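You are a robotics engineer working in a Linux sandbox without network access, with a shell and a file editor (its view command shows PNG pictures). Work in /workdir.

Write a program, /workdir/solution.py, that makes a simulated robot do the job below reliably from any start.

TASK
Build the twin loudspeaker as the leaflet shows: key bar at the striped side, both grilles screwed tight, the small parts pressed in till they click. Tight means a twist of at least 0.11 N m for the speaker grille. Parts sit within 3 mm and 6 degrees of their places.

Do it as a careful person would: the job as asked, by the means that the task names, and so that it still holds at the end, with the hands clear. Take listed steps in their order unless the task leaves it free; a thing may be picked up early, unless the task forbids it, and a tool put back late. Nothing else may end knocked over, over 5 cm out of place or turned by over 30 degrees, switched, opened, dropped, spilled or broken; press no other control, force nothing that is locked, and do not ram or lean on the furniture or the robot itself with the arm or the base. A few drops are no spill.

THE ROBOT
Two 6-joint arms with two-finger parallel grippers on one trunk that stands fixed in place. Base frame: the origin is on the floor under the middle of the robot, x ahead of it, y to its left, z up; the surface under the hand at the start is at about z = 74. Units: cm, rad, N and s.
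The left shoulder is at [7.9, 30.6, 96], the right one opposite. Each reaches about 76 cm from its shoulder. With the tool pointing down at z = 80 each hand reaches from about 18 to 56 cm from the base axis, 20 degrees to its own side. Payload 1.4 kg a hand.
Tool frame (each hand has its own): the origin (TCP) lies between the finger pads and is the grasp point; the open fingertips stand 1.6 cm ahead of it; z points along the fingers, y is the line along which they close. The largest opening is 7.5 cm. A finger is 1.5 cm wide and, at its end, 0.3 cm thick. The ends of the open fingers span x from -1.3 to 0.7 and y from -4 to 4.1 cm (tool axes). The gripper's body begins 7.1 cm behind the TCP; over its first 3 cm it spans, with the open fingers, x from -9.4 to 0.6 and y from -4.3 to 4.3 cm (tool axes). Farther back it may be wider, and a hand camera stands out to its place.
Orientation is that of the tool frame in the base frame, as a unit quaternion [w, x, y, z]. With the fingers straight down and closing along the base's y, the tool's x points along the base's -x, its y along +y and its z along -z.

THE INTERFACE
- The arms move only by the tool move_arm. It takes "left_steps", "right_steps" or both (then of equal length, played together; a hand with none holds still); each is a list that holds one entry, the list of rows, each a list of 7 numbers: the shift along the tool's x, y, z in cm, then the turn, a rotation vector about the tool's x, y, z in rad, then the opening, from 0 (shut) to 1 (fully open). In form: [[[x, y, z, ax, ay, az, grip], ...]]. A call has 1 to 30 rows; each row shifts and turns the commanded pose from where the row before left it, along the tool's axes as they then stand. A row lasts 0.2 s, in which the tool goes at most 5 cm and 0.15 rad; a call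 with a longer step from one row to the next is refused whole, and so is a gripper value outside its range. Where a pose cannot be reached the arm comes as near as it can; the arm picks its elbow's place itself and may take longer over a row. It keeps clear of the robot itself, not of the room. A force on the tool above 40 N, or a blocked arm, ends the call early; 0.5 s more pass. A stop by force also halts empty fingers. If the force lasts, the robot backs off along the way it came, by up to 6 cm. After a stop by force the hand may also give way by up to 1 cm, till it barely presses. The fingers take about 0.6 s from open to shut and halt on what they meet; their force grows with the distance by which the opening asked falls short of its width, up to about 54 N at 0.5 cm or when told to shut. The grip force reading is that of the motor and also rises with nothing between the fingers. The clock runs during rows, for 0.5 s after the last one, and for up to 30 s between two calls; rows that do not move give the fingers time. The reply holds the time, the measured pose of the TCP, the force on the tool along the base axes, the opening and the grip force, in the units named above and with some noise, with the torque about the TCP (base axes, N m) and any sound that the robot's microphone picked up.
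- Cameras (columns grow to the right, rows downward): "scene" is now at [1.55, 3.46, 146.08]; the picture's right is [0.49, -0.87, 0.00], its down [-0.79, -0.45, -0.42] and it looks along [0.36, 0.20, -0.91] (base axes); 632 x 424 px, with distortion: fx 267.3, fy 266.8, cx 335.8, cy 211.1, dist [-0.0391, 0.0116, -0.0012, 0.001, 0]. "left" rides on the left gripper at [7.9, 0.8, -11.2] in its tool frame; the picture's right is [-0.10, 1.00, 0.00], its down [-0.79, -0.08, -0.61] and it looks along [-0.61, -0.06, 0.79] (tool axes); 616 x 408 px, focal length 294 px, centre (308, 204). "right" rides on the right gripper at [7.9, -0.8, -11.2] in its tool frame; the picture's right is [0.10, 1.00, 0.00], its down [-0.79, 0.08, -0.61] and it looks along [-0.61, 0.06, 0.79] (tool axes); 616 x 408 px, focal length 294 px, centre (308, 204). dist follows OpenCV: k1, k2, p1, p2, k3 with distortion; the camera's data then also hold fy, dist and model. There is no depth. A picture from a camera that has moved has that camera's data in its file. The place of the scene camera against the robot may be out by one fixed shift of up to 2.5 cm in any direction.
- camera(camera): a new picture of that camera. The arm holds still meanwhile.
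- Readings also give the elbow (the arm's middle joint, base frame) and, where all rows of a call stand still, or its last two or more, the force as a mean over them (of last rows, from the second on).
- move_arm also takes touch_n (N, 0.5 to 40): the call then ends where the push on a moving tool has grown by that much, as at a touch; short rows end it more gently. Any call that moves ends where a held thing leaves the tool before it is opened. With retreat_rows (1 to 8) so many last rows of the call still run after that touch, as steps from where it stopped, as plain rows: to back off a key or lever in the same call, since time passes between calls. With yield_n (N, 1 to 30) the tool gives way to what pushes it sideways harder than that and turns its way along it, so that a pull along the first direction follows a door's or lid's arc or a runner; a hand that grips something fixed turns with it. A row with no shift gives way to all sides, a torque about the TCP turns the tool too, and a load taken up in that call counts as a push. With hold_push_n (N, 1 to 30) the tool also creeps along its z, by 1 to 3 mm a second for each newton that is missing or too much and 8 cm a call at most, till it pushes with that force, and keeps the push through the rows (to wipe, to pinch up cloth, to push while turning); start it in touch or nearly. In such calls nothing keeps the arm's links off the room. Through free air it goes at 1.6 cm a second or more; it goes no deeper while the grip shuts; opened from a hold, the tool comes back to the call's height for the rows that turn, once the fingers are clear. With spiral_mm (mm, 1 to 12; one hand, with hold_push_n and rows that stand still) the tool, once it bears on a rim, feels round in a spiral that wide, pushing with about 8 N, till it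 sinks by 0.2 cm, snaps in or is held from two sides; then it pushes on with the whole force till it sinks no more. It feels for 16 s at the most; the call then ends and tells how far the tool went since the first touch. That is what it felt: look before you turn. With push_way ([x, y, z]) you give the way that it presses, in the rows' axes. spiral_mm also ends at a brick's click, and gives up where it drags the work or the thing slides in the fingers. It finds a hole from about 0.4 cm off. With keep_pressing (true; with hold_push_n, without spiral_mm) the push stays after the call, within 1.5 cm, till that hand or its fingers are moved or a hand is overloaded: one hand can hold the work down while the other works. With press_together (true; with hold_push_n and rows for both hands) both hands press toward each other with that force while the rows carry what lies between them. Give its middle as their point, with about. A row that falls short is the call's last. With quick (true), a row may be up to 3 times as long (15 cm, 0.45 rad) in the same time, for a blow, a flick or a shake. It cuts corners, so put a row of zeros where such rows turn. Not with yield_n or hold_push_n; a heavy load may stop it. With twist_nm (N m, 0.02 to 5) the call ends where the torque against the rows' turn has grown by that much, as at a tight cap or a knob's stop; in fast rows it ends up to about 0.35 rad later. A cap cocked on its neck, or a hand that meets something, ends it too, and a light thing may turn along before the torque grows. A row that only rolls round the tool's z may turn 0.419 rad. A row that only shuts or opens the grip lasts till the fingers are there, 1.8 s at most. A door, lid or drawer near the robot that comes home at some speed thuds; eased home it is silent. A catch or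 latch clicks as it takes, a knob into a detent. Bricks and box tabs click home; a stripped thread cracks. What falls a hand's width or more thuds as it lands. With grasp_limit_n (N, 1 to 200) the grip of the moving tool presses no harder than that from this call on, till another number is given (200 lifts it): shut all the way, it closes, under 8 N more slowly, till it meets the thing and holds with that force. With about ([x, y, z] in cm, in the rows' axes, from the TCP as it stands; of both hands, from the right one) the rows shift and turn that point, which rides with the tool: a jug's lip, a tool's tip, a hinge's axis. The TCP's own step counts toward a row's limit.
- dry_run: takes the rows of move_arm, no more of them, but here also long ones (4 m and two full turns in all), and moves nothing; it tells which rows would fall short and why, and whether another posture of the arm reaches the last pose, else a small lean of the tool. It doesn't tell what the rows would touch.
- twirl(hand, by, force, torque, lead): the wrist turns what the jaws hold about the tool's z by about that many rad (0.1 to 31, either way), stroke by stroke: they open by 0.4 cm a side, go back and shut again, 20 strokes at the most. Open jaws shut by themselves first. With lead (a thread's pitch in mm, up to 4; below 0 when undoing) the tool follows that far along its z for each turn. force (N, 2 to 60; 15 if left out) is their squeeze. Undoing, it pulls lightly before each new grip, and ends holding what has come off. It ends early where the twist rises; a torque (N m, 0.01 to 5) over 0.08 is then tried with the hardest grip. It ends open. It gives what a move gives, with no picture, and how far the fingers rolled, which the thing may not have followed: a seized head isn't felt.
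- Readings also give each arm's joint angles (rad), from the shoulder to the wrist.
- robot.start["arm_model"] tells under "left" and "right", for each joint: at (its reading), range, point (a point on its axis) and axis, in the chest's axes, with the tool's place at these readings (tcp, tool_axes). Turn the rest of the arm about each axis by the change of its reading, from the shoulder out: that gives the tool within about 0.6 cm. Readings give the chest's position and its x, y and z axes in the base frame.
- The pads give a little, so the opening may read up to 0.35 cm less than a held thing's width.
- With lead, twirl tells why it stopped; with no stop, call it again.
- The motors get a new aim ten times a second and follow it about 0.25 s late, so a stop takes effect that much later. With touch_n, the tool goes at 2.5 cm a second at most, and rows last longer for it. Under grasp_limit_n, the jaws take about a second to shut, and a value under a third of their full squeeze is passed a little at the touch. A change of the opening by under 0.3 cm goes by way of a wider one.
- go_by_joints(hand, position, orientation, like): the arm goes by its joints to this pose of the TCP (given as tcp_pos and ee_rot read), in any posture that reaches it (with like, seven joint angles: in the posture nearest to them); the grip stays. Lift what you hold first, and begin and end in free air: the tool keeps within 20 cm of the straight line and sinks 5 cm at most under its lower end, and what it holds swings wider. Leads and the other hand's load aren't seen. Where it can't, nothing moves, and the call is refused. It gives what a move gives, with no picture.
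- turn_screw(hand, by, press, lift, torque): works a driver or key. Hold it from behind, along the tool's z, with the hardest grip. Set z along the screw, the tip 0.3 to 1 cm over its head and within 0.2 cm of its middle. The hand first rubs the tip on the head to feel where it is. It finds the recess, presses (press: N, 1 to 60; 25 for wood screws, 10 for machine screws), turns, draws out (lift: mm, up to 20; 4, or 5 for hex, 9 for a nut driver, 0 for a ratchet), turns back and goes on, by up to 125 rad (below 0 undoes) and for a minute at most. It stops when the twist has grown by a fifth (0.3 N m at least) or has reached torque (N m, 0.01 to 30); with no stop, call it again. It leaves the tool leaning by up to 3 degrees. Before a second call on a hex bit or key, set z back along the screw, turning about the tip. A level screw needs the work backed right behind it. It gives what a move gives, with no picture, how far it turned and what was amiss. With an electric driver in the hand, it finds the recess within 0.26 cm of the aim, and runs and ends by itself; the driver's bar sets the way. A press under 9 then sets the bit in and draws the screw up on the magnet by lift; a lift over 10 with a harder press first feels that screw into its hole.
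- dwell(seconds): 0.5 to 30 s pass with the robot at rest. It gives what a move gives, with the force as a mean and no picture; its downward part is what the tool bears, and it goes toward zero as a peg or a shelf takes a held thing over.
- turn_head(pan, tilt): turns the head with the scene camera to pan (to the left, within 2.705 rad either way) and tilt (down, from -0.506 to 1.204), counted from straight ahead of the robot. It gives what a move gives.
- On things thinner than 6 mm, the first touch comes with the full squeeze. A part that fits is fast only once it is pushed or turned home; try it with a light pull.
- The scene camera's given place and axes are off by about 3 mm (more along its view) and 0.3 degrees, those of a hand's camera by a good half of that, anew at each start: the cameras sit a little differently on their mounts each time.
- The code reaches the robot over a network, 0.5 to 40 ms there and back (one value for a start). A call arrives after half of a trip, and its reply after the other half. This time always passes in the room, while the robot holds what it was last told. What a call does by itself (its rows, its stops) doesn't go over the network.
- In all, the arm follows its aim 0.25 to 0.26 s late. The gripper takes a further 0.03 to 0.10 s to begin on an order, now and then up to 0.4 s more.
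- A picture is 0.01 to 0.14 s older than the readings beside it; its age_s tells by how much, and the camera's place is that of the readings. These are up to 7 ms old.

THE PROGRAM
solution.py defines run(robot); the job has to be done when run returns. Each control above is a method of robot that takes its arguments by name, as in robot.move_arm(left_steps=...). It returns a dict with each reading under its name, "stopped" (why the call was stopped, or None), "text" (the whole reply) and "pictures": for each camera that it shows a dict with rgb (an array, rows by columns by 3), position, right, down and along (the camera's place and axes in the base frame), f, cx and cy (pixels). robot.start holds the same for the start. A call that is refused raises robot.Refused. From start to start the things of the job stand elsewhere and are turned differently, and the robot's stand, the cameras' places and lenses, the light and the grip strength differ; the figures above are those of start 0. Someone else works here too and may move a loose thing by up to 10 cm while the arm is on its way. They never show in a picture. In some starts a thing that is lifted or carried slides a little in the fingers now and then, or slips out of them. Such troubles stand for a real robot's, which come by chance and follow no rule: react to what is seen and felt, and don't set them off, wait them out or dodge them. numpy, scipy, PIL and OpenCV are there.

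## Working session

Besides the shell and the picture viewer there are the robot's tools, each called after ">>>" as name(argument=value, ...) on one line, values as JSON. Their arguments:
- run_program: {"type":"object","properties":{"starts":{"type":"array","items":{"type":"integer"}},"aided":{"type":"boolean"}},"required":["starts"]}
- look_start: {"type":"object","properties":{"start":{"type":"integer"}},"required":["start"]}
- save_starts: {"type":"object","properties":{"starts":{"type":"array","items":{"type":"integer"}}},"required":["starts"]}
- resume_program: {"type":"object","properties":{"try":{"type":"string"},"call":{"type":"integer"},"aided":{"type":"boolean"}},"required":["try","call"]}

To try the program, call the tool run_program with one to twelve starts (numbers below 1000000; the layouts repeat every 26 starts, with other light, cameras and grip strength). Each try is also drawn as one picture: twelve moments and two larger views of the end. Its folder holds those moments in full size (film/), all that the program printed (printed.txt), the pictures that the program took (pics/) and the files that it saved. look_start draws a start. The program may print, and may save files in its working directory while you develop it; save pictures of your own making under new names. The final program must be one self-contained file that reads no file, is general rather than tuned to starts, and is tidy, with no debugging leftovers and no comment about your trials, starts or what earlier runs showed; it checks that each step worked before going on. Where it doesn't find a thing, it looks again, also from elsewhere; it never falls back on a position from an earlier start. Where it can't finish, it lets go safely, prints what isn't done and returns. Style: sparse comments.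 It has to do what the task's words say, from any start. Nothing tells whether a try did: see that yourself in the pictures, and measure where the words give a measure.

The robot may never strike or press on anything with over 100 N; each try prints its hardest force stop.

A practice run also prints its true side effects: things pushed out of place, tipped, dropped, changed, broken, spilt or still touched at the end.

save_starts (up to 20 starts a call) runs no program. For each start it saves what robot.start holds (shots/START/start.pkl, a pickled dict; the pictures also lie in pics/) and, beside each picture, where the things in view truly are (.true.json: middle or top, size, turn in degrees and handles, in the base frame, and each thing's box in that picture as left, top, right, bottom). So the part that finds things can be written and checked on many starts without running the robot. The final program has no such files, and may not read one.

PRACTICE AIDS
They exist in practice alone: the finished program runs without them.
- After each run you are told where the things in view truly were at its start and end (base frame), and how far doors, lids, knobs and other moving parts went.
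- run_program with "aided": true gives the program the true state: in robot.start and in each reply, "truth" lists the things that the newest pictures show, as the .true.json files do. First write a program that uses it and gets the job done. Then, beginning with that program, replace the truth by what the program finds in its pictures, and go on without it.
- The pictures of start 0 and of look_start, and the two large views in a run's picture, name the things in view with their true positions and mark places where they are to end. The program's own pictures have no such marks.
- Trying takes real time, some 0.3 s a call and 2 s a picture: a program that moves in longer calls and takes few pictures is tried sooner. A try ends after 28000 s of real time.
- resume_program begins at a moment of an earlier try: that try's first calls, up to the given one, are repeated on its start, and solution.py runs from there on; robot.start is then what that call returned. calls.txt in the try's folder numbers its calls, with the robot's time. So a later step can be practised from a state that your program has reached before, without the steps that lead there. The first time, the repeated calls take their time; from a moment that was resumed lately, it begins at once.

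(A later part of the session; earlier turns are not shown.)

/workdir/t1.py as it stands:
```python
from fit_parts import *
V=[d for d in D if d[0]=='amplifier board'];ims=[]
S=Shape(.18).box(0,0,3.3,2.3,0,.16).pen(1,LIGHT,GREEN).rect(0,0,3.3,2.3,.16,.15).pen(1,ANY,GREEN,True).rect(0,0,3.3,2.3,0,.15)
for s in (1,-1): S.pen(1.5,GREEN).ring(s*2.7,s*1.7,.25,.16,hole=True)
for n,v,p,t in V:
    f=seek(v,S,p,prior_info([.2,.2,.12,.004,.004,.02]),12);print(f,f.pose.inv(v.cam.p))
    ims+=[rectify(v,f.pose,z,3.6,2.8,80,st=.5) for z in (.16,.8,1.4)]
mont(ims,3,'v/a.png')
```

```bash
cd /workdir; cat src/f_arm.py src/g_things.py
```

```text
# ---------------------------------------------------------------- an arm

MOUNT, ZERO, GIVE, STAND, SLACK, WANDER = slice(0, 6), slice(6, 12), slice(12, 18), slice(18, 23), slice(23, 29), slice(29, 35)
WANDER_SIGMA = np.radians([0.07, 0.07, 0.1, 0.12, 0.08, 0.12])
BACKLASH = np.radians([0.125, 0.01, 0.01, 0.02, 0.05, 0.03])


class Arm:
    """Tracks the aim that the robot holds, and models where the hand truly is for a joint reading."""

    def __init__(self, robot, side, belief):
        self.robot, self.side, self.belief = robot, side, belief
        self.at = belief.block(np.r_[0.15, 0.15, 0.18, [0.0025] * 3, [0.04] * 6, 0, 0.003, 0.004, 0.012, 0.012, 0.012,
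                                     [0.3] * 3, 0.015, 0.02, 0.35 * BACKLASH, WANDER_SIGMA])
        self.x[SLACK], self.x[GIVE] = BACKLASH, [0, 0.002, 0.002, 0.011, 0.011, 0.011]
        self.q, self.slack, self.bias, self.load = None, np.zeros(6), np.zeros(6), 0.0
        self.grip, self.held, self.told = 1.0, None, []
        self.note(robot.start)
        self.aim = self.q.copy()
        self.body, self.room = body_points(side)

    @property
    def x(self):
        return self.belief.x[self.at]

    @property
    def mount(self):
        return cam_mount(self.side).nudged(self.x[MOUNT])

    @property
    def tool(self):
        return self.model(self.q)[0]

    pose = tool

    def errors(self):
        return self.belief.rows((self.at, self.model(self.q)[1]))

    def points(self, width=None, load=None):
        """Points of the hand, and of a load in the tool's frame, with the room that each needs."""
        more = finger_points(self.width if width is None else width)
        if load is not None:
            more = np.r_[more, load]
        return np.r_[self.body, more], np.r_[self.room, np.zeros(len(more))]

    def doubt(self):
        return np.sqrt(np.linalg.eigvalsh(self.belief.spread(self.errors()[:3]))[-1])

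    def torques(self, q):
        pts, axes, tool = chain(self.side, q)
        spots = [(pts[1] + pts[2]) / 2, (pts[2] + pts[3]) / 2, (pts[3] + pts[4]) / 2,
                 tool([-4.4, 0, -15]), tool([-4, 0, -9]), tool.p]
        mass = np.triu(np.ones((6, 6)), -1) * [1.3, 1.0, 0.45, 0.4, 0.7, self.load]
        lever = mass @ spots - mass.sum(1)[:, None] * pts
        return 0.0981 * (lever[:, 0] * axes[:, 1] - lever[:, 1] * axes[:, 0])

    def stand(self):
        x, p = self.x[STAND], shoulder(self.side)
        return Pose(p + x[:3], rotm([x[3], x[4], 0])) @ Pose(-p)

    def bent(self, q):
        x = self.x
        return x[ZERO] + x[GIVE] * self.torques(q) - x[SLACK] * self.slack + x[WANDER]

    def model(self, q):
        """The tool's true pose, and how it changes with the arm's errors."""
        pts, axes, tool = chain(self.side, q + self.bent(q))
        J = np.vstack([np.cross(axes, tool.p - pts).T, axes.T])
        A = np.c_[np.zeros((6, 6)), J, J * self.torques(q), carried(pts[0], tool.p)[:, :5], -J * self.slack, J]
        return self.stand() @ tool, A

    def joints(self, pose, margin=0.03):
        """The readings at which the tool truly has this pose, or None."""
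        true = ik(self.side, self.stand().inv @ pose)
        if true is None:
            return None
        q = true - self.bent(true - self.x[ZERO])
        return q if np.all(q > Q_LO + margin) and np.all(q < Q_HI - margin) and q[2] > BEND + 0.1 + 2 * margin else None

    def note(self, reply):
        q = np.delete(reply[self.side + "_joint angles"], 2)
        self.read = Pose(reply[self.side + "_tcp_pos"],
                         Rotation.from_quat(np.roll(reply[self.side + "_ee_rot"], -1)).as_matrix())
        J = jacobian(self.side, q)
        noise = np.diag(np.square([8, 8, 8, 0.7, 0.7, 0.7]))
        self.moved(q + J.T @ np.linalg.solve(J @ J.T + noise, self.read.minus(fk(self.side, q))))
        self.width, self.force = reply[self.side + "_gripper_width"], np.array(reply[self.side + "_force"])
        self.reply = reply

    def moved(self, q):
        if self.q is not None:
            step = q - self.q
            self.slack = np.clip(self.slack + step / BACKLASH, -1, 1)
            at = slice(self.at.start + WANDER.start, self.at.stop)
            self.belief.fade(at, np.exp(-norm(step) / 0.5 - 0.03 * min(norm(step) / 0.005, 1)), WANDER_SIGMA)
        self.q = q

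    def view(self, pic=None):
        """A picture of the hand's camera, placed as the model has it."""
        view = View(pic or self.robot.camera(camera=self.side)["pictures"][self.side])
        nominal = cam_mount(self.side)
        self.told.append((self.read.inv @ view.told).minus(nominal))
        read = view.told @ nominal.nudged(np.median(self.told, 0)).inv
        J = jacobian(self.side, self.q)
        self.moved(self.q + J.T @ np.linalg.solve(J @ J.T + np.eye(6) * 0.01, read.minus(fk(self.side, self.q))))
        view.blind, view.owner = gripper_mask(view, self.mount, self.width), self
        self.place_camera(view)
        return view

    def place_camera(self, view):
        tool, A = self.model(self.q)
        view.cam = tool @ self.mount
        A = carried(tool.p, view.cam.p) @ A
        A[:, MOUNT] = np.kron(np.eye(2), tool.R)
        view.errors = self.at, A

    def find_fingers(self, view):
        """Learn how the camera sits on the hand from where it sees the fingers."""
        blind, view.blind, view.cam = view.blind, np.zeros_like(view.blind), self.mount
        view.blind[284:] = True
        G = self.belief.rows((slice(self.at.start, self.at.start + 6), -carried(view.cam.p, np.zeros(3))))
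        S = self.belief.spread(G) + np.diag(np.square([0.015, 0.008, 0.015, 0.001, 0.001, 0.001]))
        fit = seek(view, finger_shape(self.width), Pose(), np.linalg.inv(S), 11, reaches=(4, 3, 2, 1.5, 1.5))
        if fit.match > 0.6:
            self.belief.learn(G, S, fit.pose.minus(Pose()), fit.info)
        view.blind = gripper_mask(view, self.mount, self.width)
        self.place_camera(view)
        return fit.match > 0.6

    def friction(self, q):
        """How far each joint trails its aim."""
        t = np.abs(self.torques(q))
        return np.radians([0.17, 0.1 + 0.065 * t[1], 0.1 + 0.07 * t[2], 0.28 + 0.1 * t[3], 0.33, 0.25])

    def row(self, a, b, grip):
        step = a.inv @ b
        return [*map(float, step.p), *map(float, rotv(step.R)), float(grip)]

    def send(self, rows, **options):
        reply = self.robot.move_arm(**{self.side + "_steps": [rows]}, **options)
        self.note(reply)
        return reply

    def play(self, path, speed=1.0, rest=0, **options):
        """Lead the aim through joint positions. Tells whether it got to the last one."""
        rows, pose = [], fk(self.side, self.aim)
        for a, b in zip([self.aim] + path, path):
            v = jacobian(self.side, (a + b) / 2) @ (b - a)
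            n = int(max(norm(v[:3]) / 4.9, norm(v[3:]) / 0.147) / speed) + 1
            while True:
                poses = [pose] + [fk(self.side, a + (b - a) * (i + 1) / n) for i in range(n)]
                leg = np.array([self.row(p, r, self.grip) for p, r in zip(poses, poses[1:])])
                if norm(leg[:, :3]).max() < 4.95 * speed and norm(leg[:, 3:6]).max() < 0.149:
                    break
                n += 1
            rows, pose = rows + leg.tolist(), poses[-1]
        rows += [self.row(pose, pose, self.grip)] * rest
        for i in range(0, len(rows), 30):
            reply = self.send(rows[i:i + 30], **options)
            if reply["stopped"] or "out of reach" in reply["text"]:
                self.aim = self.q + self.bias
                return False
        self.aim = path[-1]
        return True

    def resync(self, q):
        """Give the robot a fresh aim, after a call that has left it unknown."""
        pose = fk(self.side, q)
        try:
            self.note(self.robot.go_by_joints(hand=self.side, position=pose.p.tolist(), like=np.insert(q, 2, 0).tolist(),
                                              orientation=np.roll(Rotation.from_matrix(pose.R).as_quat(), 1).tolist()))
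            self.aim = q
        except self.robot.Refused:
            self.aim = self.q + self.bias

    def lead(self, path, **options):
        """Like play, for readings to be reached: the aim runs ahead of them by the joints' friction."""
        aims, way = [], np.clip((self.aim - self.bias - self.q) / self.friction(self.q), -1, 1)
        for a, b in zip([self.q] + path, path):
            way = np.clip(way + (b - a) / np.radians(0.1), -1, 1) * (np.abs(b - a) > np.radians(0.03))
            aims.append(np.clip(b + self.bias + way * self.friction(b), Q_LO + 0.01, Q_HI - 0.01))
        for aim in aims:
            aim[2] = max(aim[2], BEND + 0.08)
        done = self.play(aims, **options)
        if done and "touch_n" not in options:
            self.bias += 0.25 * np.clip(path[-1] - self.q, -0.01, 0.01) * (np.abs(b - a) > 0.02)
        return done

    def line(self, goal, start=None, step=1.5):
        """Readings along a straight way of the tool, or None."""
        start = start or self.tool
        d = goal.minus(start)
        n = int(max(norm(d[:3]) / step, norm(d[3:]) / 0.14)) + 1
        path = [self.joints(start.nudged(d * (i + 1) / n), 0.0) for i in range(n)]
        return None if any(q is None for q in path) else path

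    def settle(self, goal, within, tries=8, point=(0, 0, 0), turn=0.012):
        """Creep till a point of the tool is within so much of its place. Small errors are left to the wrist."""
        push = np.ones(6)
        for _ in range(tries + 1):
            tool, A = self.model(self.q)
            miss = np.r_[goal(point) - tool(point), goal.minus(tool)[3:]]
            if np.all(np.abs(miss[:3]) < within) and norm(miss[3:]) < turn or _ == tries:
                break
            J = carried(tool.p, tool(point)) @ A[:, ZERO]
            weight = np.r_[1 / (np.zeros(3) + within), [1.6 / turn] * 3]
            step = self.fewest_joints(J * weight[:, None], miss * weight)
            play, lag, before = self.friction(self.q), self.aim - self.bias - self.q, self.q
            ahead = np.sign(step) * np.maximum(play * push, lag * np.sign(step))
            aim = np.clip(self.q + step + self.bias + np.where(step == 0, 0.3 * lag, ahead), Q_LO + 0.01, Q_HI - 0.01)
            aim[2] = max(aim[2], BEND + 0.08)
            if not self.play([aim]):
                break
        return np.abs(miss[:3] / within).max() < 1 and norm(miss[3:]) < turn

    @staticmethod
    def fewest_joints(J, miss):
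        """The step that removes most of the miss, given that each joint that moves lands a little off."""
        scatter = norm(J, 0) * np.radians([0.08, 0.15, 0.15, 0.13, 0.12, 0.12])
        best = np.inf, None
        for n in range(1, 64):
            use = np.array([n >> j & 1 for j in range(6)], bool)
            step = np.zeros(6)
            step[use] = np.linalg.solve(J[:, use].T @ J[:, use] + np.eye(use.sum()) / 0.04 ** 2, J[:, use].T @ miss)
            cost = norm(miss - J @ step) ** 2 + 0.5 * (scatter[use] ** 2).sum()
            if cost < best[0]:
                best = cost, step
        return best[1]

    def set_grip(self, width, rest=1, **options):
        self.grip = float(np.clip(width / OPEN, 0, 1))
        return self.send([[0.0] * 6 + [self.grip]] * rest, **options)


# ---------------------------------------------------------------- the head and the things

class Head:
    def __init__(self, robot, belief):
        self.robot, self.belief = robot, belief
        self.at = belief.block([1.2, 1.2, 1.2, 0.006, 0.006, 0.006])

    def view(self, pic=None):
        view = View(pic or self.robot.camera(camera="scene")["pictures"]["scene"])
        view.owner = self
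        self.place_camera(view)
        return view

    def place_camera(self, view):
        view.cam, view.errors = view.told.nudged(self.belief.x[self.at]), (self.at, np.eye(6))


class Thing:
    """Its pose is kept against its parent: the room, a hand or another thing."""

    def __init__(self, belief, name, pose, spread):
        self.belief, self.name, self.kind = belief, name, KINDS[name]
        self.shape, self.sure, self.fitted = self.kind.shape, False, False
        self.at = belief.block(np.ones(6))
        self.put(pose, spread)
        belief.things.append(self)

    def __repr__(self):
        return "%s at %.1f, %.1f" % (self.name, *self.centre[:2])

    def put(self, pose, spread, turn=None):
        self.parent, self.local = None, pose
        lean = 0.001 if pose.tilt < 0.01 else 0.04
        turn = turn or min(spread / self.kind.radius, 0.15) * (1 if self.kind.period or lean > 0.01 else 0.05)
        self.belief.reset(self.at, [spread, spread, 0.01 + lean, lean, lean, turn])

    def stir(self, shift, turn, rise=0.0, lean=0.0):
        self.belief.loosen(self.at, [shift, shift, rise, lean, lean, turn])

    @property
    def pose(self):
        return self.local if self.parent is None else self.parent.pose @ self.local

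    @property
    def centre(self):
        return self.pose(self.kind.centre)

    def errors(self):
        if self.parent is None:
            return self.belief.rows((self.at, np.eye(6)))
        base = self.parent.pose
        return self.belief.rows((self.at, np.kron(np.eye(2), base.R))) \
            + carried(base.p, base(self.local.p)) @ self.parent.errors()

    def attach(self, parent):
        pose, G = self.pose, self.errors()
        if parent is not None:
            base = parent.pose
            G = np.kron(np.eye(2), base.R.T) @ (G - carried(base.p, pose.p) @ parent.errors())
            pose = base.inv @ pose
        self.belief.redefine(self.at, G)
        self.parent, self.local = parent, pose

    def expected(self, view):
        """How the thing's apparent pose hangs on the belief, and its covariance."""
        at, A = view.errors
        p = self.pose.p
        G = self.errors() - self.belief.rows((at, carried(view.cam.p, p) @ A))
        ray = p - view.cam.p
        S = self.belief.spread(G) + np.diag(np.square([0.012] * 3 + [0.0012 + 0.025 / self.kind.size ** 2] * 3))
        S[:3, :3] += np.outer(ray, ray) * (0.0012 * norm(ray) / self.kind.size) ** 2
        return G, S

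    def sight(self, view, others=(), least=0.45, wider=1.0):
        """Find it in a view near where it is expected."""
        G, S = self.expected(view)
        pose, size = self.pose, self.kind.size
        across = np.linalg.svd([pose.p - view.cam.p])[2][1:]
        reach = 3 * wider * np.sqrt(np.linalg.eigvalsh(across @ S[:3, :3] @ across.T)[-1]) * view.f[0] / norm(pose.p - view.cam.p)
        info = np.linalg.inv(S * wider ** 2)
        if reach < 3.5:
            fit = track(view, self.shape, pose, info, others, (3, 2, 1.5, 1.5))
        else:
            steps = min(int(2 * wider * np.sqrt(S[5, 5]) * size / 1.2), 4)
            fit = seek(view, self.shape, pose, info, min(reach, 70), others, np.arange(-steps, steps + 1) * 1.2 / size)
        change = fit.pose.minus(pose)
        fit.surprise = change @ np.linalg.solve(S, change)
        fit.good = fit.match > least and fit.surprise < 40 * wider ** 2 and fit.count > 5
        return fit

    def accept(self, view, fit):
        G, S = self.expected(view)
        self.belief.learn(G, S, fit.pose.minus(self.pose), fit.info)
        view.owner.place_camera(view)
```

```bash
cd /workdir; cat src/h_find.py src/i_sight.py
```

```text
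# ---------------------------------------------------------------- telling things from the table
# Colours are logarithmic and taken against the table's: brightness from and to, red and blue tint,
# the least and most of that tint, and its scatter.

PAINTS = {
    "teal": (-1.3, 0.1, -0.82, 0.32, 0.5, 1.3, 0.09), "navy": (-1.0, -0.1, -0.37, 0.51, 0.6, 1.2, 0.06),
    "blue": (-0.9, 0.15, -0.62, 0.78, 0.6, 1.15, 0.08), "slate": (-1.3, -0.3, -0.08, 0.25, 0.6, 1.2, 0.04),
    "black": (-2.5, -0.6, -0.07, 0.23, 0.3, 1.4, 0.06), "red": (-1.3, -0.15, 0.9, 0.07, 0.3, 1.3, 0.08),
    "orange": (-1.5, 0.05, 0.45, -0.55, 0.4, 1.7, 0.1), "yellow": (-0.8, 0.15, 0.13, -0.93, 0.3, 1.25, 0.08),
    "green": (-1.2, -0.2, -0.75, -0.24, 0.4, 1.4, 0.1), "cream": (-0.5, 0.6, -0.015, 0.08, None, 1.2, 0.017),
    "foam": (-0.55, 0.55, -0.03, 0.14, None, 1.15, 0.02), "white": (-0.4, 0.75, -0.04, 0.18, None, 1.1, 0.02),
    "silver": (-0.6, 0.7, -0.065, 0.21, None, 1.15, 0.025), "steel": (-1.15, 0.45, -0.07, 0.19, 0.0, 1.15, 0.035),
}


def fill(image, uv, value=1):
    cv2.fillConvexPoly(image, cv2.convexHull(np.rint(np.clip(uv, -3000, 3000) * 8).astype(np.int32)), value, shift=3)
    return image


def grown(mask, by):
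    return cv2.dilate(mask.astype(np.uint8), cv2.getStructuringElement(cv2.MORPH_ELLIPSE, (2 * by + 1,) * 2)) > 0


def ramp(x, lo, hi):
    return np.clip((x - lo) / (hi - lo), 0, 1)


def silhouette(view, kind, pose):
    mask = np.zeros((view.h, view.w), np.uint8)
    for P, _ in kind.shape.lumps:
        Q = view.cam.inv(pose(P))
        if Q[:, 2].max() > 1:
            fill(mask, view.lens(Q))
    return mask > 0


class Colours:
    """A view's colours against those of the table around."""

    def __init__(self, view, seed):
        L = np.log(view.soft + 6)
        F = np.dstack([L.mean(2), L[..., 0] - L[..., 1], L[..., 2] - L[..., 1]])
        warm = seed & (F[..., 2] < -0.06) & (np.abs(F[..., 1]) < 0.15)
        usual = np.median(F[warm], 0) if warm.sum() > 300 else np.array([4.8, 0.0, -0.19])
        D, limits = F - usual, (0.08, -0.6, 0.6)
        for _ in range(2):
            bare = (norm(D[..., 1:]) < limits[0]) & (D[..., 0] > limits[1]) & (D[..., 0] < limits[2]) & ~view.blind
            sums = cv2.resize(np.dstack([F * bare[..., None], bare]).astype(np.float32), None, fx=0.25, fy=0.25,
                              interpolation=cv2.INTER_AREA)
            sums = cv2.GaussianBlur(sums, (0, 0), 3 if view.dist is not None else 7) + 1e-3 * np.r_[usual, 1].astype(np.float32)
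            D, limits = F - cv2.resize(sums[..., :3] / sums[..., 3:], F.shape[1::-1]), (0.045, -0.25, 0.1)
        self.D = D
        tint, light = norm(D[..., 1:]), D[..., 0]
        self.fore = np.max([ramp(tint + 0.04 * np.minimum(light, 0), 0.05, 0.1), ramp(-light, 0.8, 1.1),
                            ramp(light, 0.1, 0.22) * ramp(D[..., 2], 0.01, 0.035)], 0)

    def fits(self, paint, window=np.s_[:, :]):
        lo, hi, red, blue, least, most, scatter = PAINTS[paint]
        light, tint, way = self.D[window][..., 0], self.D[window][..., 1:], np.array([red, blue], np.float32)
        share = np.clip(tint @ way / (way @ way), np.clip(1.9 * light, 0, 0.85) if least is None else least, most)
        off = norm(tint - share[..., None] * way) / scatter
        return np.exp(-0.5 * (off ** 2 + ((light - np.clip(light, lo, hi)) / 0.12) ** 2))

    def worth(self, paint, window):
        fit, fore = self.fits(paint, window), self.fore[window]
        return (fore * (1.25 * fit - 0.25) + (1 - fore) * (0.9 * fit - 1)).astype(np.float32)


class Guess:
    def __init__(self, name, pose, score, share):
        self.name, self.pose, self.score, self.share, self.match = name, pose, score, share, 0.0

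    @property
    def value(self):
        return self.score * (0.3 + self.match)


class Patch:
    """A part of a view in which to try out what stands there."""

    def __init__(self, view, colours, middle, half, hidden):
        self.view, self.colours, self.middle = view, colours, np.asarray(middle, float)
        self.corner = np.rint(self.middle).astype(int) - half
        self.size = 2 * half + 1
        lo, hi = np.clip(self.corner, 0, [view.w, view.h]), np.clip(self.corner + self.size, 0, [view.w, view.h])
        self.window = np.s_[lo[1]:hi[1], lo[0]:hi[0]]
        self.inner = np.s_[lo[1] - self.corner[1]:hi[1] - self.corner[1], lo[0] - self.corner[0]:hi[0] - self.corner[0]]
        self.open = self.padded(~hidden[self.window])
        self.maps = {}

    def padded(self, image):
        out = np.zeros((self.size, self.size), np.float32)
        out[self.inner] = image
        return out

    def worth(self, paint):
        if paint not in self.maps:
            self.maps[paint] = self.padded(self.colours.worth(paint, self.window)) * self.open
        return self.maps[paint]

    def render(self, kind, pose):
        image, paints = np.zeros((self.size, self.size), np.uint8), sorted(kind.paints)
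        order = 1 if pose.inv(self.view.cam.p)[2] > kind.centre[2] else -1
        for P, paint in kind.shape.lumps[::order]:
            uv = self.view.project(pose(P)) - self.corner
            fill(image, uv - 0.4 * unit(uv - uv.mean(0)), paints.index(paint) + 1)
        return [(paint, (image == i + 1).astype(np.float32)) for i, paint in enumerate(paints)]

    def judge(self, name, pose, slide=0):
        """How much of the picture's colour it explains, at its best shift within slide pixels."""
        layers = self.render(KINDS[name], pose)
        inner = np.s_[slide:self.size - slide, slide:self.size - slide]
        total = sum(cv2.matchTemplate(self.worth(paint), mask[inner], cv2.TM_CCORR) for paint, mask in layers)
        v, u = np.unravel_index(total.argmax(), total.shape)
        centre = pose(KINDS[name].centre)
        pose = pose.shifted(self.view.at_height(self.view.project(centre) + [u - slide, v - slide], centre[2]) - centre)
        whole = sum(mask for _, mask in layers)
        seen = (whole[inner] * self.open[v:v + self.size - 2 * slide, u:u + self.size - 2 * slide]).sum()
        guess = Guess(name, pose, total[v, u], total[v, u] / max(seen, 1))
        guess.seen = seen / max(whole.sum(), 1)
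        return guess

    def guesses(self, name, slide, toppled, floor):
        kind, out = KINDS[name], []
        for R in kind.rests[1:] if toppled else kind.rests[:1]:
            level = abs(R[2, 2]) > 0.999
            span = kind.period if level else 2 * PI
            for yaw in np.arange(0, max(span, 0.1), PI / (16 if kind.size > 10 else 8)):
                high = kind.resting(0, 0, R, floor)(kind.centre)[2]
                out.append(self.judge(name, kind.resting(*self.view.at_height(self.middle, high)[:2], rz(yaw) @ R, floor), slide))
        return out

    def refine(self, guess, others):
        kind = KINDS[guess.name]
        lean = 0.002 if guess.pose.tilt < 0.01 else 0.15
        turn = 0.25 if kind.period or lean > 0.01 else 0.01
        fit = track(self.view, kind.shape, guess.pose, prior_info([0.5, 0.5, 0.06 + lean, lean, lean, turn]), others,
                    (5, 4, 3, 2, 1.5, 1.5) if self.size > 60 else (3, 2, 1.5, 1.5))
        guess = self.judge(guess.name, fit.pose)
        guess.match, guess.fit = fit.match, fit
        return guess


def identify(view, colours, blob, hidden, names, others=(), topple=True, floor=TABLE):
    """The likeliest thing behind a blob of pixels, or None."""
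    v, u = np.nonzero(blob)
    middle = np.array([u.mean(), v.mean()])
    scale = view.f[0] / (view.cam.inv(view.at_height(middle, floor + 1))[2])
    area = len(u) / scale ** 2
    shares = {paint: colours.fits(paint, (v, u)).mean() for paint in PAINTS}
    names = [name for name in names if area > 0.03 * KINDS[name].radius ** 2
             and max(shares[paint] for paint in KINDS[name].paints) > 0.15]
    if not names:
        return None
    slide = int(min(max(np.ptp(u), np.ptp(v)) / 2, 45) + 3)
    patches = {name: Patch(view, colours, middle, int(1.25 * KINDS[name].radius * scale) + slide + 2, hidden) for name in names}
    best = None
    for toppled in (False, True)[:1 + topple]:
        found = sorted((g for name in names for g in patches[name].guesses(name, slide, toppled, floor)), key=lambda g: -g.score)
        for guess in found[:8 if toppled else 4]:
            if guess.score > max(0.7 * found[0].score, 0.6 * best.score if best else 0):
                guess = patches[guess.name].refine(guess, others)
                if best is None or guess.value > best.value * (1.08 if toppled and best.pose.tilt < 0.01 else 1):
                    best = guess
        if best and best.match > 0.7 and best.score > 0.65 * len(u):
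            break
    return best


# ---------------------------------------------------------------- looking

LARGE = ("case", "rack", "baffle", "leaflet")
SMALL = [name for name in KINDS if name not in LARGE]


class Trouble(Exception):
    pass


def blobs(mask, least):
    n, labels, stats, _ = cv2.connectedComponentsWithStats(mask.astype(np.uint8))
    return [labels == i for i in 1 + np.argsort(-stats[1:, 4]) if stats[i, 4] >= least]


def hull_of(mask):
    return cv2.convexHull(cv2.findNonZero(mask.astype(np.uint8)))[:, 0]


class Sight:
    """Keeps the list of things up to date from pictures."""

    def __init__(self, robot):
        self.robot, self.belief = robot, Belief()
        self.arms = [Arm(robot, side, self.belief) for side in SIDES]
        self.head = Head(robot, self.belief)
        self.things, self.table = self.belief.things, None

    def named(self, name):
        return [t for t in self.things if t.name == name]

    def add(self, name, pose, spread):
        return Thing(self.belief, name, pose, spread)

    def forget(self, thing):
        self.things.remove(thing)
        self.belief.release(thing.at)

    def inland(self, P):
        """How far points lie inside the table's edge."""
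        way = unit(np.roll(self.table, -1, 0) - self.table)
        off = np.asarray(P)[..., None, :2] - self.table
        return (way[:, 0] * off[..., 1] - way[:, 1] * off[..., 0]).min(-1)

    def covers(self, view, centre, radius, but=None):
        """The things that may hide what stands at centre."""
        ray, out = centre - view.cam.p, []
        for t in self.things:
            pose = t.pose
            d = pose(t.kind.centre) - view.cam.p
            along = np.clip(d @ ray / (ray @ ray), 0, 1)
            if t is not but and norm(d - along * ray) < t.kind.radius + radius:
                near = but is not None and (t is but.parent or t.parent is but or t.parent is but.parent is not None)
                out.append((t.shape, pose, (-0.012 if t.kind.size > 10 else 0.03) if near else 0.12))
        return out

    def observe(self, view, thing, least=0.45, wider=1.0):
        fit = thing.sight(view, self.covers(view, thing.centre, thing.kind.radius, thing), least, wider)
        if fit.good:
            thing.accept(view, fit)
        return fit

    def mask_robot(self, view):
        mask = np.zeros((view.h, view.w), np.uint8)
        if view.owner is self.head:
            fill(mask, view.project(np.array([(x, y, 96) for x in (2, 14.3) for y in (-37, 37)])))
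        for arm in self.arms:
            if arm is not view.owner:
                joints, _, tool = chain(arm.side, arm.q + arm.bent(arm.q))
                bones = [joints[0], joints[2], joints[3], joints[4], tool([-3, 0, -7]), tool([5, 0, -10]), tool.p]
                for a, b in zip(bones, bones[1:]):
                    Q = view.cam.inv(np.array([p + 6 * d for p in (a, b) for d in np.r_[np.eye(3), -np.eye(3)]]))
                    if Q[:, 2].min() > 3:
                        fill(mask, view.lens(Q))
        view.blind = view.blind | (mask > 0)

    def on_table(self, view, margin=0.0):
        uv = np.dstack(np.meshgrid(np.arange(0, view.w, 4) + 1.5, np.arange(0, view.h, 4) + 1.5))
        P = view.at_height(uv, TABLE)
        inside = self.inland(P) if self.table is not None else 1 - np.abs((P[..., :2] - [47, 0]) / [17, 35]).max(-1)
        return (cv2.resize(inside.astype(np.float32), None, fx=4, fy=4)[:view.h, :view.w] > margin) & ~view.blind

    def colours(self, view):
        if view.colours is None:
            self.mask_robot(view)
            view.colours = Colours(view, self.on_table(view))
        return view.colours

    def find_table(self, view):
        bare = cv2.morphologyEx((self.colours(view).fore < 0.3).astype(np.uint8), cv2.MORPH_OPEN, np.ones((5, 5)))
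        top = blobs(bare, 5000)
        if not top:
            raise Trouble("the table isn't in sight")
        P = view.at_height(hull_of(top[0]), TABLE)[:, :2].astype(np.float32)
        self.table = cv2.convexHull(cv2.boxPoints(cv2.minAreaRect(P)))[:, 0].astype(float)

    def find_leaflet(self, view):
        colours = self.colours(view)
        paper = blobs(cv2.morphologyEx((colours.fits("white") * (colours.D[..., 0] > 0.2) * ~view.blind > 0.2).astype(np.uint8),
                                       cv2.MORPH_CLOSE, np.ones((3, 3))), 1500)
        for blob in paper:
            P = view.at_height(hull_of(blob), TABLE)[:, :2]
            foot = P[np.argsort(P[:, 0])][0]
            legs = [(b - a) * np.sign(b[1] - a[1]) for a, b in zip(P, np.roll(P, 1, 0)) if max(a[0], b[0]) < foot[0] + 20]
            if self.inland(foot) > 0 and legs:
                way = unit(max(legs, key=lambda d: d[1]))
                base = flat(0, 0, np.arctan2(-way[0], way[1]))
                Q = P @ base.R[:2, :2]
                front = Q[Q[:, 0] < Q[:, 0].min() + 2]
                pose = base @ Pose([Q[:, 0].min(), (front[:, 1].min() + front[:, 1].max()) / 2, 0])
                return self.note_down(view, "leaflet", pose, 0.7)

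    def note_down(self, view, name, pose, spread):
        """A new thing, tied to the camera that saw it."""
        thing = self.add(name, pose, 3.0)
        if pose.tilt < 0.01:
            thing.local = flat(*pose.p[:2], pose.yaw, pose.p[2] if pose.p[2] > TABLE + 0.35 else TABLE)
        across = np.linalg.svd([pose.p - view.cam.p])[2][1:]
        self.belief.know(across @ thing.expected(view)[0][:3], across @ (pose.p - thing.local.p), [spread, spread])
        view.owner.place_camera(view)
        return thing

    def find_large(self, view):
        colours, area = self.colours(view), self.on_table(view)
        for name, paint in (("case", "teal"), ("rack", "navy"), ("baffle", "slate")):
            hidden = view.blind | self.taken(view, [t for t in self.things if t.name in LARGE and t.name != "leaflet"], 0)
            mask = (colours.fits(paint) > 0.3) & area & ~hidden & ~self.taken(view, self.named("leaflet") * (name != "case"), 0)
            found = [identify(view, colours, blob, hidden, [name], topple=False) for blob in blobs(mask, 400)[:2]]
            best = max(filter(None, found), key=lambda g: g.value, default=None)
            if best and best.share > 0.3 and not self.named(name):
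                self.note_down(view, name, best.pose, 0.25).stir(0, 0.02)

    def taken(self, view, things, margin):
        mask = np.zeros((view.h, view.w), bool)
        for t in things:
            mask |= silhouette(view, t.kind, t.pose)
        return grown(mask, margin) if margin else mask

    def find_small(self, view, known, within, topple=True):
        """Guesses for whatever shows on the table besides the known things."""
        colours = self.colours(view)
        hidden = ~self.on_table(view, 1.5) | self.taken(view, known, 2)
        todo, out = blobs((colours.fore > 0.5) & ~hidden, 3), []
        while todo:
            blob = todo.pop(0)
            v, u = np.nonzero(blob)
            spot = view.at_height([u.mean(), v.mean()], TABLE + 1)
            area = len(u) * (view.cam.inv(spot)[2] / view.f[0]) ** 2
            if norm(spot - view.cam.p) > within or not 0.3 < area < 120:
                continue
            others = [c for c in self.covers(view, spot, 3) if any(c[0] is t.shape and norm(c[1].p - t.pose.p) < 1e-6 for t in known)]
            guess = identify(view, colours, blob, hidden, SMALL, others, topple)
            if guess and guess.share > 0.15 and guess.seen > 0.25:
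                out.append(guess)
                hidden = hidden | grown(silhouette(view, KINDS[guess.name], guess.pose), 2)
                todo += [b for b in blobs(blob & ~hidden, 3) if b.sum() < len(u)]
        return out
```

```bash
cd /workdir; cat src/j_motion.py dev/dbg.py dev/t1.py; cat runs/015_start2/printed.txt | cut -c1-200 | grep -v "joints allow" | head -70
```

```text
# ---------------------------------------------------------------- getting about

PARK = np.array([-1.5, -0.2, 1.6, 1.4, PI / 2, 0])
TRUNK = Shape().box(0, 0, 14.5, 37, 60, 96)


def stance(azimuth, pitch):
    """The tool's axes with the fingers leaning by pitch toward azimuth."""
    return rz(azimuth) @ ry(-pitch) @ DOWN


def bearing(arm, point):
    d = point - shoulder(arm.side)
    return np.arctan2(d[1], d[0]), norm(d[:2])


class Motion(Sight):
    def __init__(self, robot):
        super().__init__(robot)
        self.dice = np.random.default_rng(0)
        self.unparked = set(self.arms)

    def obstacles(self, *skip):
        return [(t.shape, t.pose.inv, t.centre, t.kind.radius, t.pose(t.kind.hull)[:, 2].max())
                for t in self.things if t not in skip and not isinstance(t.parent, Arm)]

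    @staticmethod
    def clearance(P, room, obstacles, far=3.0, table=True):
        out = min(far, (P[:, 2] - room).min() - TABLE if table else far)
        if (P[:, 0] - room).min() < 14.5 + far:
            out = min(out, (TRUNK.distance(P) - room).min())
        low = P[:, 2] - room
        for shape, inverse, centre, radius, top in obstacles:
            k = np.flatnonzero(low < top + out)
            k = k[norm(P[k] - centre) - room[k] < radius + out]
            if len(k):
                out = min(out, (shape.distance(inverse(P[k])) - room[k]).min())
        return out

    def carried_points(self, arm):
        return arm.points(max(arm.width, arm.grip * OPEN), None if arm.held is None else arm.held.local(arm.held.kind.skin))

    @staticmethod
    def raised(arm, q, height):
        pose = arm.model(q)[0]
        inward = unit((shoulder(arm.side) - pose.p) * [1, 1, 0])
        for back in (0, 0.3, 0.7, 1.2):
            higher = arm.joints(pose.shifted(height * (UP + back * inward)), 0.0)
            if higher is not None:
                return higher
        return q - [0, height / 50, 0, 0, 0, 0]

    def route(self, arm, goal):
        """Readings that lead straight up, across in free air, and straight down to goal."""
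        pts, room = self.carried_points(arm)
        obstacles, want = self.obstacles(), 2.2 + 1.5 * arm.doubt()

        def free(qs):
            return self.clearance(np.concatenate([arm.model(q)[0](pts[::2]) for q in qs]), np.tile(room[::2], len(qs)),
                                  obstacles, want + 1)

        def ladder(q, extra):
            steps = [q]
            while len(steps) < 10 and (free(steps[-1:]) < want + 0.3 or extra > 0):
                extra -= 1.5 * (free(steps[-1:]) >= want + 0.3)
                steps.append(self.raised(arm, q, 1.5 * len(steps)))
            return steps

        best = -np.inf, None
        for extra, fold in ((0, 0), (1.5, 0), (3, 0), (6, 0), (3, 0.5), (6, 0.5), (9, 0), (6, 1)):
            up, down = ladder(arm.q, extra), ladder(goal, extra)
            across = [up[-1], down[-1]]
            if fold:
                tucked = [q + fold * np.r_[0, PARK[1:4] - q[1:4], 0, 0] for q in across]
                across[1:1] = tucked
            gap = min(free(np.linspace(a, b, 2 + int(norm(b - a) / 0.06))) for a, b in zip(across, across[1:]))
            if gap > best[0]:
                best = gap, up[1:] + across[1:-1] + down[::-1]
            if gap > want:
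                break
        return best[1]

    def travel(self, arm, goal, speed=0.8):
        q = arm.joints(goal, 0.0) if isinstance(goal, Pose) else goal
        if q is None:
            raise Trouble("out of reach")
        for other in self.arms:
            if other is not arm and other in self.unparked and goal is not PARK:
                self.park(other)
        self.unparked.add(arm)
        for _ in range(2):
            if arm.lead(self.route(arm, q), speed=speed):
                return
            arm.resync(self.raised(arm, arm.q, 1.5))
        raise Trouble("the %s arm was stopped on its way" % arm.side)

    def park(self, arm):
        if arm in self.unparked:
            self.travel(arm, PARK)
            self.unparked.discard(arm)

    def viewpoint(self, arm, point, azimuth, pitch, distance, row=130):
        R, mount = stance(azimuth, pitch), arm.mount
        return Pose(point - distance * unit(R @ mount.R @ [0, (row - 204) / 294, 1]) - R @ mount.p, R)

    def can_look(self, arm, pose, obstacles):
        pts, room = self.carried_points(arm)
        need = 1.5 + 2 * arm.doubt()
        return arm.joints(pose, 0.08) is not None and self.clearance(pose(pts), room, obstacles, need + 1) > need

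    def look_at(self, point, distance=24, avoid=(), thing=None, arms=None):
        """A hand camera's view of point, from another side than those in avoid."""
        obstacles, options = self.obstacles(), []
        for arm in arms or self.arms:
            azimuth, reach = bearing(arm, point)
            for turn in (0, 0.4, -0.4, 0.9, -0.9, 1.5, -1.5):
                for pitch in (0.15, -0.15, 0.4, 0.65):
                    for far in (1, 1.25, 1.55):
                        pose = self.viewpoint(arm, point, azimuth + turn, pitch, distance * far)
                        eye = pose(arm.mount.p)
                        same = sum(np.exp(-(norm(unit(eye - point) - unit(e - point)) / 0.35) ** 2) for e in avoid)
                        cost = 0.2 * abs(turn) + abs(pitch - 0.15) + 2 * (far - 1) + 2 * same + reach / 40
                        options.append((cost + 0.5 * (arm not in self.unparked), arm, pose, eye))
        best = np.inf, None, None
        for cost, arm, pose, eye in sorted(options, key=lambda o: o[0]):
            if cost < best[0] and self.can_look(arm, pose, obstacles):
                rim = point + circle(0, 0, 0.8, 0, 6)
                hidden = np.any([t.shape.hides(t.pose.inv(rim), t.pose.inv(eye), 0.2) for t in self.things
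                                 if t is not thing and 1 < norm(t.centre - point) < 30] + [np.zeros(6)], 0).mean()
                best = min(best, (cost + 3 * hidden, arm, pose), key=lambda o: o[0])
        if best[1] is None:
            raise Trouble("no way to look at %.0f, %.0f" % tuple(point[:2]))
        self.travel(best[1], best[2])
        return best[1].view()

    def orient(self, view, thing):
        """Decide which way round a nearly symmetric thing stands."""
        others, pose = self.covers(view, thing.centre, thing.kind.radius, thing), thing.local
        fits = []
        for turn in (0, PI):
            thing.local = pose @ Pose(R=rz(turn))
            fits.append(thing.sight(view, others))
        better = int(fits[1].match > fits[0].match)
        thing.local = pose @ Pose(R=rz(better * PI))
        if fits[better].good and abs(fits[0].match - fits[1].match) > 0.05:
            thing.accept(view, fits[better])
            thing.sure = True

    def calibrate(self, arm, looks):
        """Learn the arm's errors by looking at the large things from many postures."""
        good = 0
        for _ in range(looks + 6):
            targets = [t for t in self.things if t.name in ("case", "baffle", "rack")]
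            obstacles, best = self.obstacles(), (-np.inf, None)
            for _ in range(150):
                thing = targets[self.dice.integers(len(targets))]
                first = arm.doubt() > 0.8
                point = thing.centre + [*self.dice.uniform(-3, 3, 2) * (not first), 1]
                turn, pitch = self.dice.uniform([-1.6, -0.25], [1.6, 0.7]) * (0.5 if first else 1)
                pose = self.viewpoint(arm, point, bearing(arm, point)[0] + turn, pitch, self.dice.uniform(20, 32) + 10 * first, 115)
                q = arm.joints(pose, 0.1)
                if q is not None and self.can_look(arm, pose, obstacles):
                    S = self.belief.spread(self.belief.rows((arm.at, arm.model(q)[1])) * np.c_[[1, 1, 1, 15, 15, 15]])
                    gain = (1 if first else np.trace(S)) * (0.4 if thing.name == "rack" else 1 if thing.sure else 2) \
                        / norm(pose(arm.mount.p) - point)
                    best = max(best, (gain * self.dice.uniform(0.7, 1), pose), key=lambda o: o[0])
            if best[1] is None:
                raise Trouble("the %s arm can't look at the case" % arm.side)
            self.travel(arm, best[1])
            good += self.see_large(arm.view())
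            if good >= looks:
                return
        raise Trouble("the %s camera doesn't find the case" % arm.side)

    def share_seen(self, view, thing):
        pose = thing.pose
        P = pose(thing.kind.skin)
        if view.cam.inv(P)[:, 2].min() < 2:
            return 0.0
        seen = view.clear(view.project(P), 2)
        for shape, at, grow in self.covers(view, thing.centre, thing.kind.radius, thing):
            seen &= ~shape.hides(at.inv(P), at.inv(view.cam.p), -0.03)
        return seen.mean()

    def see_large(self, view):
        """Observe the case, baffle and rack as far as they show. Tells whether one was found."""
        found = False
        shown = [(self.share_seen(view, t), t) for t in self.things if t.name in ("case", "baffle", "rack")]
        for share, thing in sorted(shown, key=lambda s: -s[0] / norm(s[1].centre - view.cam.p)):
            if share > 0.4 and norm(thing.centre - view.cam.p) < 55:
                if thing.kind.period > PI and not thing.sure:
                    self.orient(view, thing)
                    found |= thing.sure
                else:
                    found |= self.observe(view, thing).good or share > 0.7 and self.observe(view, thing, 0.55, 3).good
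        return found

    def scan(self, view, within=36):
        """Bring the list up to date with all that a close view shows."""
        self.see_large(view)
        known, doubtful = [], []
        for t in list(self.things):
            plain = t.name in SMALL and t.parent is None and norm(t.centre - view.cam.p) < within \
                and self.share_seen(view, t) > 0.85
            (doubtful if plain and not (t.sure and self.confirm(view, t)) else known).append(t)
        for guess in self.find_small(view, known, within + 4):
            centre = guess.pose(KINDS[guess.name].centre)
            sure = guess.seen > 0.8 and guess.match > 0.55 and guess.share > 0.3
            twins = [t for t in self.things if t.name in SMALL and t.parent is None and norm(t.centre - centre) < 1.3
                     or t in doubtful and t.name == guess.name and norm(t.centre - centre) < 3]
            if sure or guess.match > 0.4 and not any(t in known for t in twins):
                for t in twins:
                    self.forget(t)
                thing = self.note_down(view, guess.name, guess.pose, 0.15)
                thing.sure = sure and self.observe(view, thing).good
        for t in doubtful:
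            if t in self.things:
                self.forget(t)

    def confirm(self, view, thing, least=0.5):
        """Observe a thing, if both its edges and its colours are there."""
        fit = thing.sight(view, self.covers(view, thing.centre, thing.kind.radius, thing), least)
        if fit.good:
            centre = fit.pose(thing.kind.centre)
            half = int(1.4 * thing.kind.radius * view.f[0] / view.cam.inv(centre)[2]) + 3
            patch = Patch(view, self.colours(view), view.project(centre), half, view.blind)
            fit.good = patch.judge(thing.name, fit.pose).share > 0.15
        if fit.good:
            thing.accept(view, fit)
        return fit.good

    def survey(self, pan=0.0):
        for arm in self.arms:
            self.park(arm)
        self.robot.turn_head(pan=pan, tilt=1.0)
        view = self.head.view()
        if self.table is None:
            self.find_table(view)
        if not self.named("leaflet"):
            self.find_leaflet(view)
        self.find_large(view)
        for guess in self.find_small(view, list(self.things), 150, topple=False):
            if guess.match > 0.3:
                self.note_down(view, guess.name, guess.pose, 0.3)
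        return view

    def inspect(self):
        """Have a close look at each thing that isn't known for sure."""
        eyes = []
        for _ in range(40):
            todo = [t for t in self.things if t.name in SMALL and not t.sure]
            if not todo:
                return
            side = -1 if self.arms[1] in self.unparked else 1
            thing = max(todo, key=lambda t: side * t.centre[1])
            spot = thing.centre
            before = [eye for at, eye in eyes if norm(at - spot) < 2]
            if len(before) > 2:
                self.forget(thing)
                continue
            near = [t.centre for t in todo if norm(t.centre - spot) < 12 and not before]
            view = self.look_at(np.mean(near + [spot], 0), 20 if before else 26, before, thing)
            eyes.append((spot, view.cam.p))
            self.scan(view)

import pickle,time,traceback,os
np.set_printoptions(precision=2,suppress=True,linewidth=190)
NAME={'push rivet':'rivet','speaker grille':'grille','speaker driver':'driver','bass tube':'tube','radio module':'radio','amplifier board':'amplifier','tweeter':'tweeter','red button':'red','yellow button':'yellow','white button':'white','damping pad':'pad','battery pack':'battery','speaker case':'case','baffle plate':'baffle','volume knob':'knob'}
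class Spy:
    def __init__(s,robot,n=0): s.r=robot;s.n=n;s.start=robot.start;s.Refused=robot.Refused;s.log=[];s.truth=robot.start.get('truth',[]);s.W=None
    def __getattr__(s,k):
        f=getattr(s.r,k)
        def g(**kw):
            s.n+=1;r=f(**kw)
            if 'truth' in r: s.truth=r['truth']
            if k!='camera':
                lines=[l for l in r['text'].split('\n') if l.strip() and not l.startswith(('clock','left_','right_','chest','head pan','truth'))]
                if lines: print('  #%d'%s.n,k,' | '.join(lines)[:400])
                s.log.append((s.n,k,{a:b for a,b in kw.items() if 'steps' not in a},{a:b for a,b in r.items() if a not in('pictures','text','truth')}))
            return r
        return g
    def __getstate__(s): return {'n':s.n}
    def __setstate__(s,d): s.__dict__.update(d)
VIEWS=[];AIMS=[]
_view=Arm.view
def _v(self,pic=None):
    flush();v=_view(self,pic);VIEWS.append((self.robot.n,v,self.belief));return v
Arm.view=_v
_play=Arm.play
def _p(self,path,*a,**k):
    flush();ok=_play(self,path,*a,**k);AIMS.append((self.robot.n,self.side,ok,self.aim.copy(),self.q.copy(),self.bias.copy(),self.force.copy(),np.array(self.reply[self.side+'_ft_torque'])));return ok
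Arm.play=_p
def flush():
    while VIEWS:
        n,v,B=VIEWS.pop();k=1.5
        im=cv2.resize((255*(v.rgb/255.)**.75).astype(np.uint8),None,fx=k,fy=k,interpolation=cv2.INTER_CUBIC)
        for t in B.things:
            if t.name=='leaflet' or norm(t.centre-v.cam.p)>60: continue
            for u in v.outline(t.shape,t.pose,[(o.shape,o.pose,-.012) for o in B.things if o is not t and o.name in('case','baffle')])[1][::2]:
                cv2.circle(im,tuple(np.rint(((u+.5)*k-.5)*8).astype(int)),5,(255,0,255) if t.sure else (255,140,0),-1,cv2.LINE_AA,3)
        im=im[:450][::-1,::-1].copy();cv2.putText(im,str(n),(5,20),0,.7,(255,255,0),2)
        cv2.imwrite('o%04d.jpg'%n,im[...,::-1],[1,88])
def compare(W,truth,names=None):
    out=[]
    for t in truth:
        n=NAME.get(t['name'],t['name']);c=[u for u in W.things if u.name==n]
        if names and n not in names: continue
        if not c: out.append(n+' none');continue
        def mid(u): H=u.kind.hull;return u.pose((H.min(0)+H.max(0))/2)
        u=min(c,key=lambda u:norm(mid(u)-t['centre']));per=u.kind.period
        out.append('%s %s%s'%(n[:4],np.round((mid(u)-t['centre'])*10).astype(int),' %.0f'%np.degrees(wrap(u.pose.yaw-np.radians(t['yaw']),per)) if per else ''))
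    return '; '.join(out)
def save(W,tag):
    flush();r=W.robot
    pickle.dump(W,open('state_%d.pkl'%r.n,'wb'));print('== state',tag,'after call',r.n,'real %.0f s'%(time.time()-T0))
T0=time.time()
def run(robot):
    robot=Spy(robot);W=Motion(robot)
    try:
        print(os.path.exists('/workdir/src'))
        for a in W.arms: print(a.find_fingers(a.view(robot.start['pictures'][a.side])))
        W.survey();print(W.things)
        for a in W.arms[::-1]:
            W.calibrate(a,7);print(a.side,robot.n,a.doubt(),np.degrees(a.x[ZERO]),'%.0f s'%(time.time()-T0));print(compare(W,robot.start['truth']))
        W.inspect();print([(t,round(np.degrees(t.pose.tilt))) if t.pose.tilt>.02 else t for t in W.things]);print(compare(W,robot.start['truth']))
        print({k:len(W.named(k))-K.count for k,K in KINDS.items() if len(W.named(k))!=K.count},robot.n,'%.0f s'%(time.time()-T0))
    except Exception: traceback.print_exc()
    flush();pickle.dump(AIMS,open('aims.pkl','wb'))
True
True
True
[leaflet at 82.0, 10.0, case at 54.2, 4.4, rack at 55.2, -21.0, baffle at 36.9, 29.2, amplifier at 42.4, 11.2, battery at 51.0, 24.4, grille at 41.8, -27.8, grille at 45.9, -53.7, driver at 33.7, -39.
right 18 0.5189113140157086 [-0.92  0.99 -1.13  0.94 -0.12  1.48] 50 s
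case [ 6 -6  0] -1; batt [ 9 -4  1] -0; ampl [ 7 -5  0] -1; pad [ 7 -4  0] 0; pad [ 8 -2  0] -1; baff [ 8 -2  0] -1; driv [ 6 -9  0]; driv [ 7 -5  0]; radi [ 6 -9  0] -1; rive [ 9 -3  0]; rive [ 6 -6 
left 36 0.3213274817082383 [-0.58  0.11 -0.3   5.98  1.68 -0.86] 97 s
case [-8  6  0] 1; batt [-6  5  1] -0; ampl [-7  3  0] -1; pad [-8  5  0] 0; pad [-9  7  0] -1; baff [-10   5   0] 1; driv [-5 -3  0]; driv [-6  3  0]; radi [-4 -1  0] -1; rive [-6  6  0]; rive [-6  1
[leaflet at 80.0, 11.1, case at 52.1, 5.5, rack at 53.4, -19.5, baffle at 34.7, 29.9, pad at 48.1, 33.7, pad at 34.1, 50.5, battery at 48.7, 25.4, rivet at 56.0, 20.3, amplifier at 40.3, 12.1, rivet a
case [-9  5  0] 1; batt [-10   6   1] 0; ampl [-9  3  0] 0; pad [-12   6   0] 1; pad [-15   5   0] 1; baff [-11   4   0] 1; driv [-4  1  0]; driv [-7  4  0]; radi [-5  3  0] 0; rive [-11   7   0]; riv
{'knob': -1, 'white': -1} 66 193 s
```

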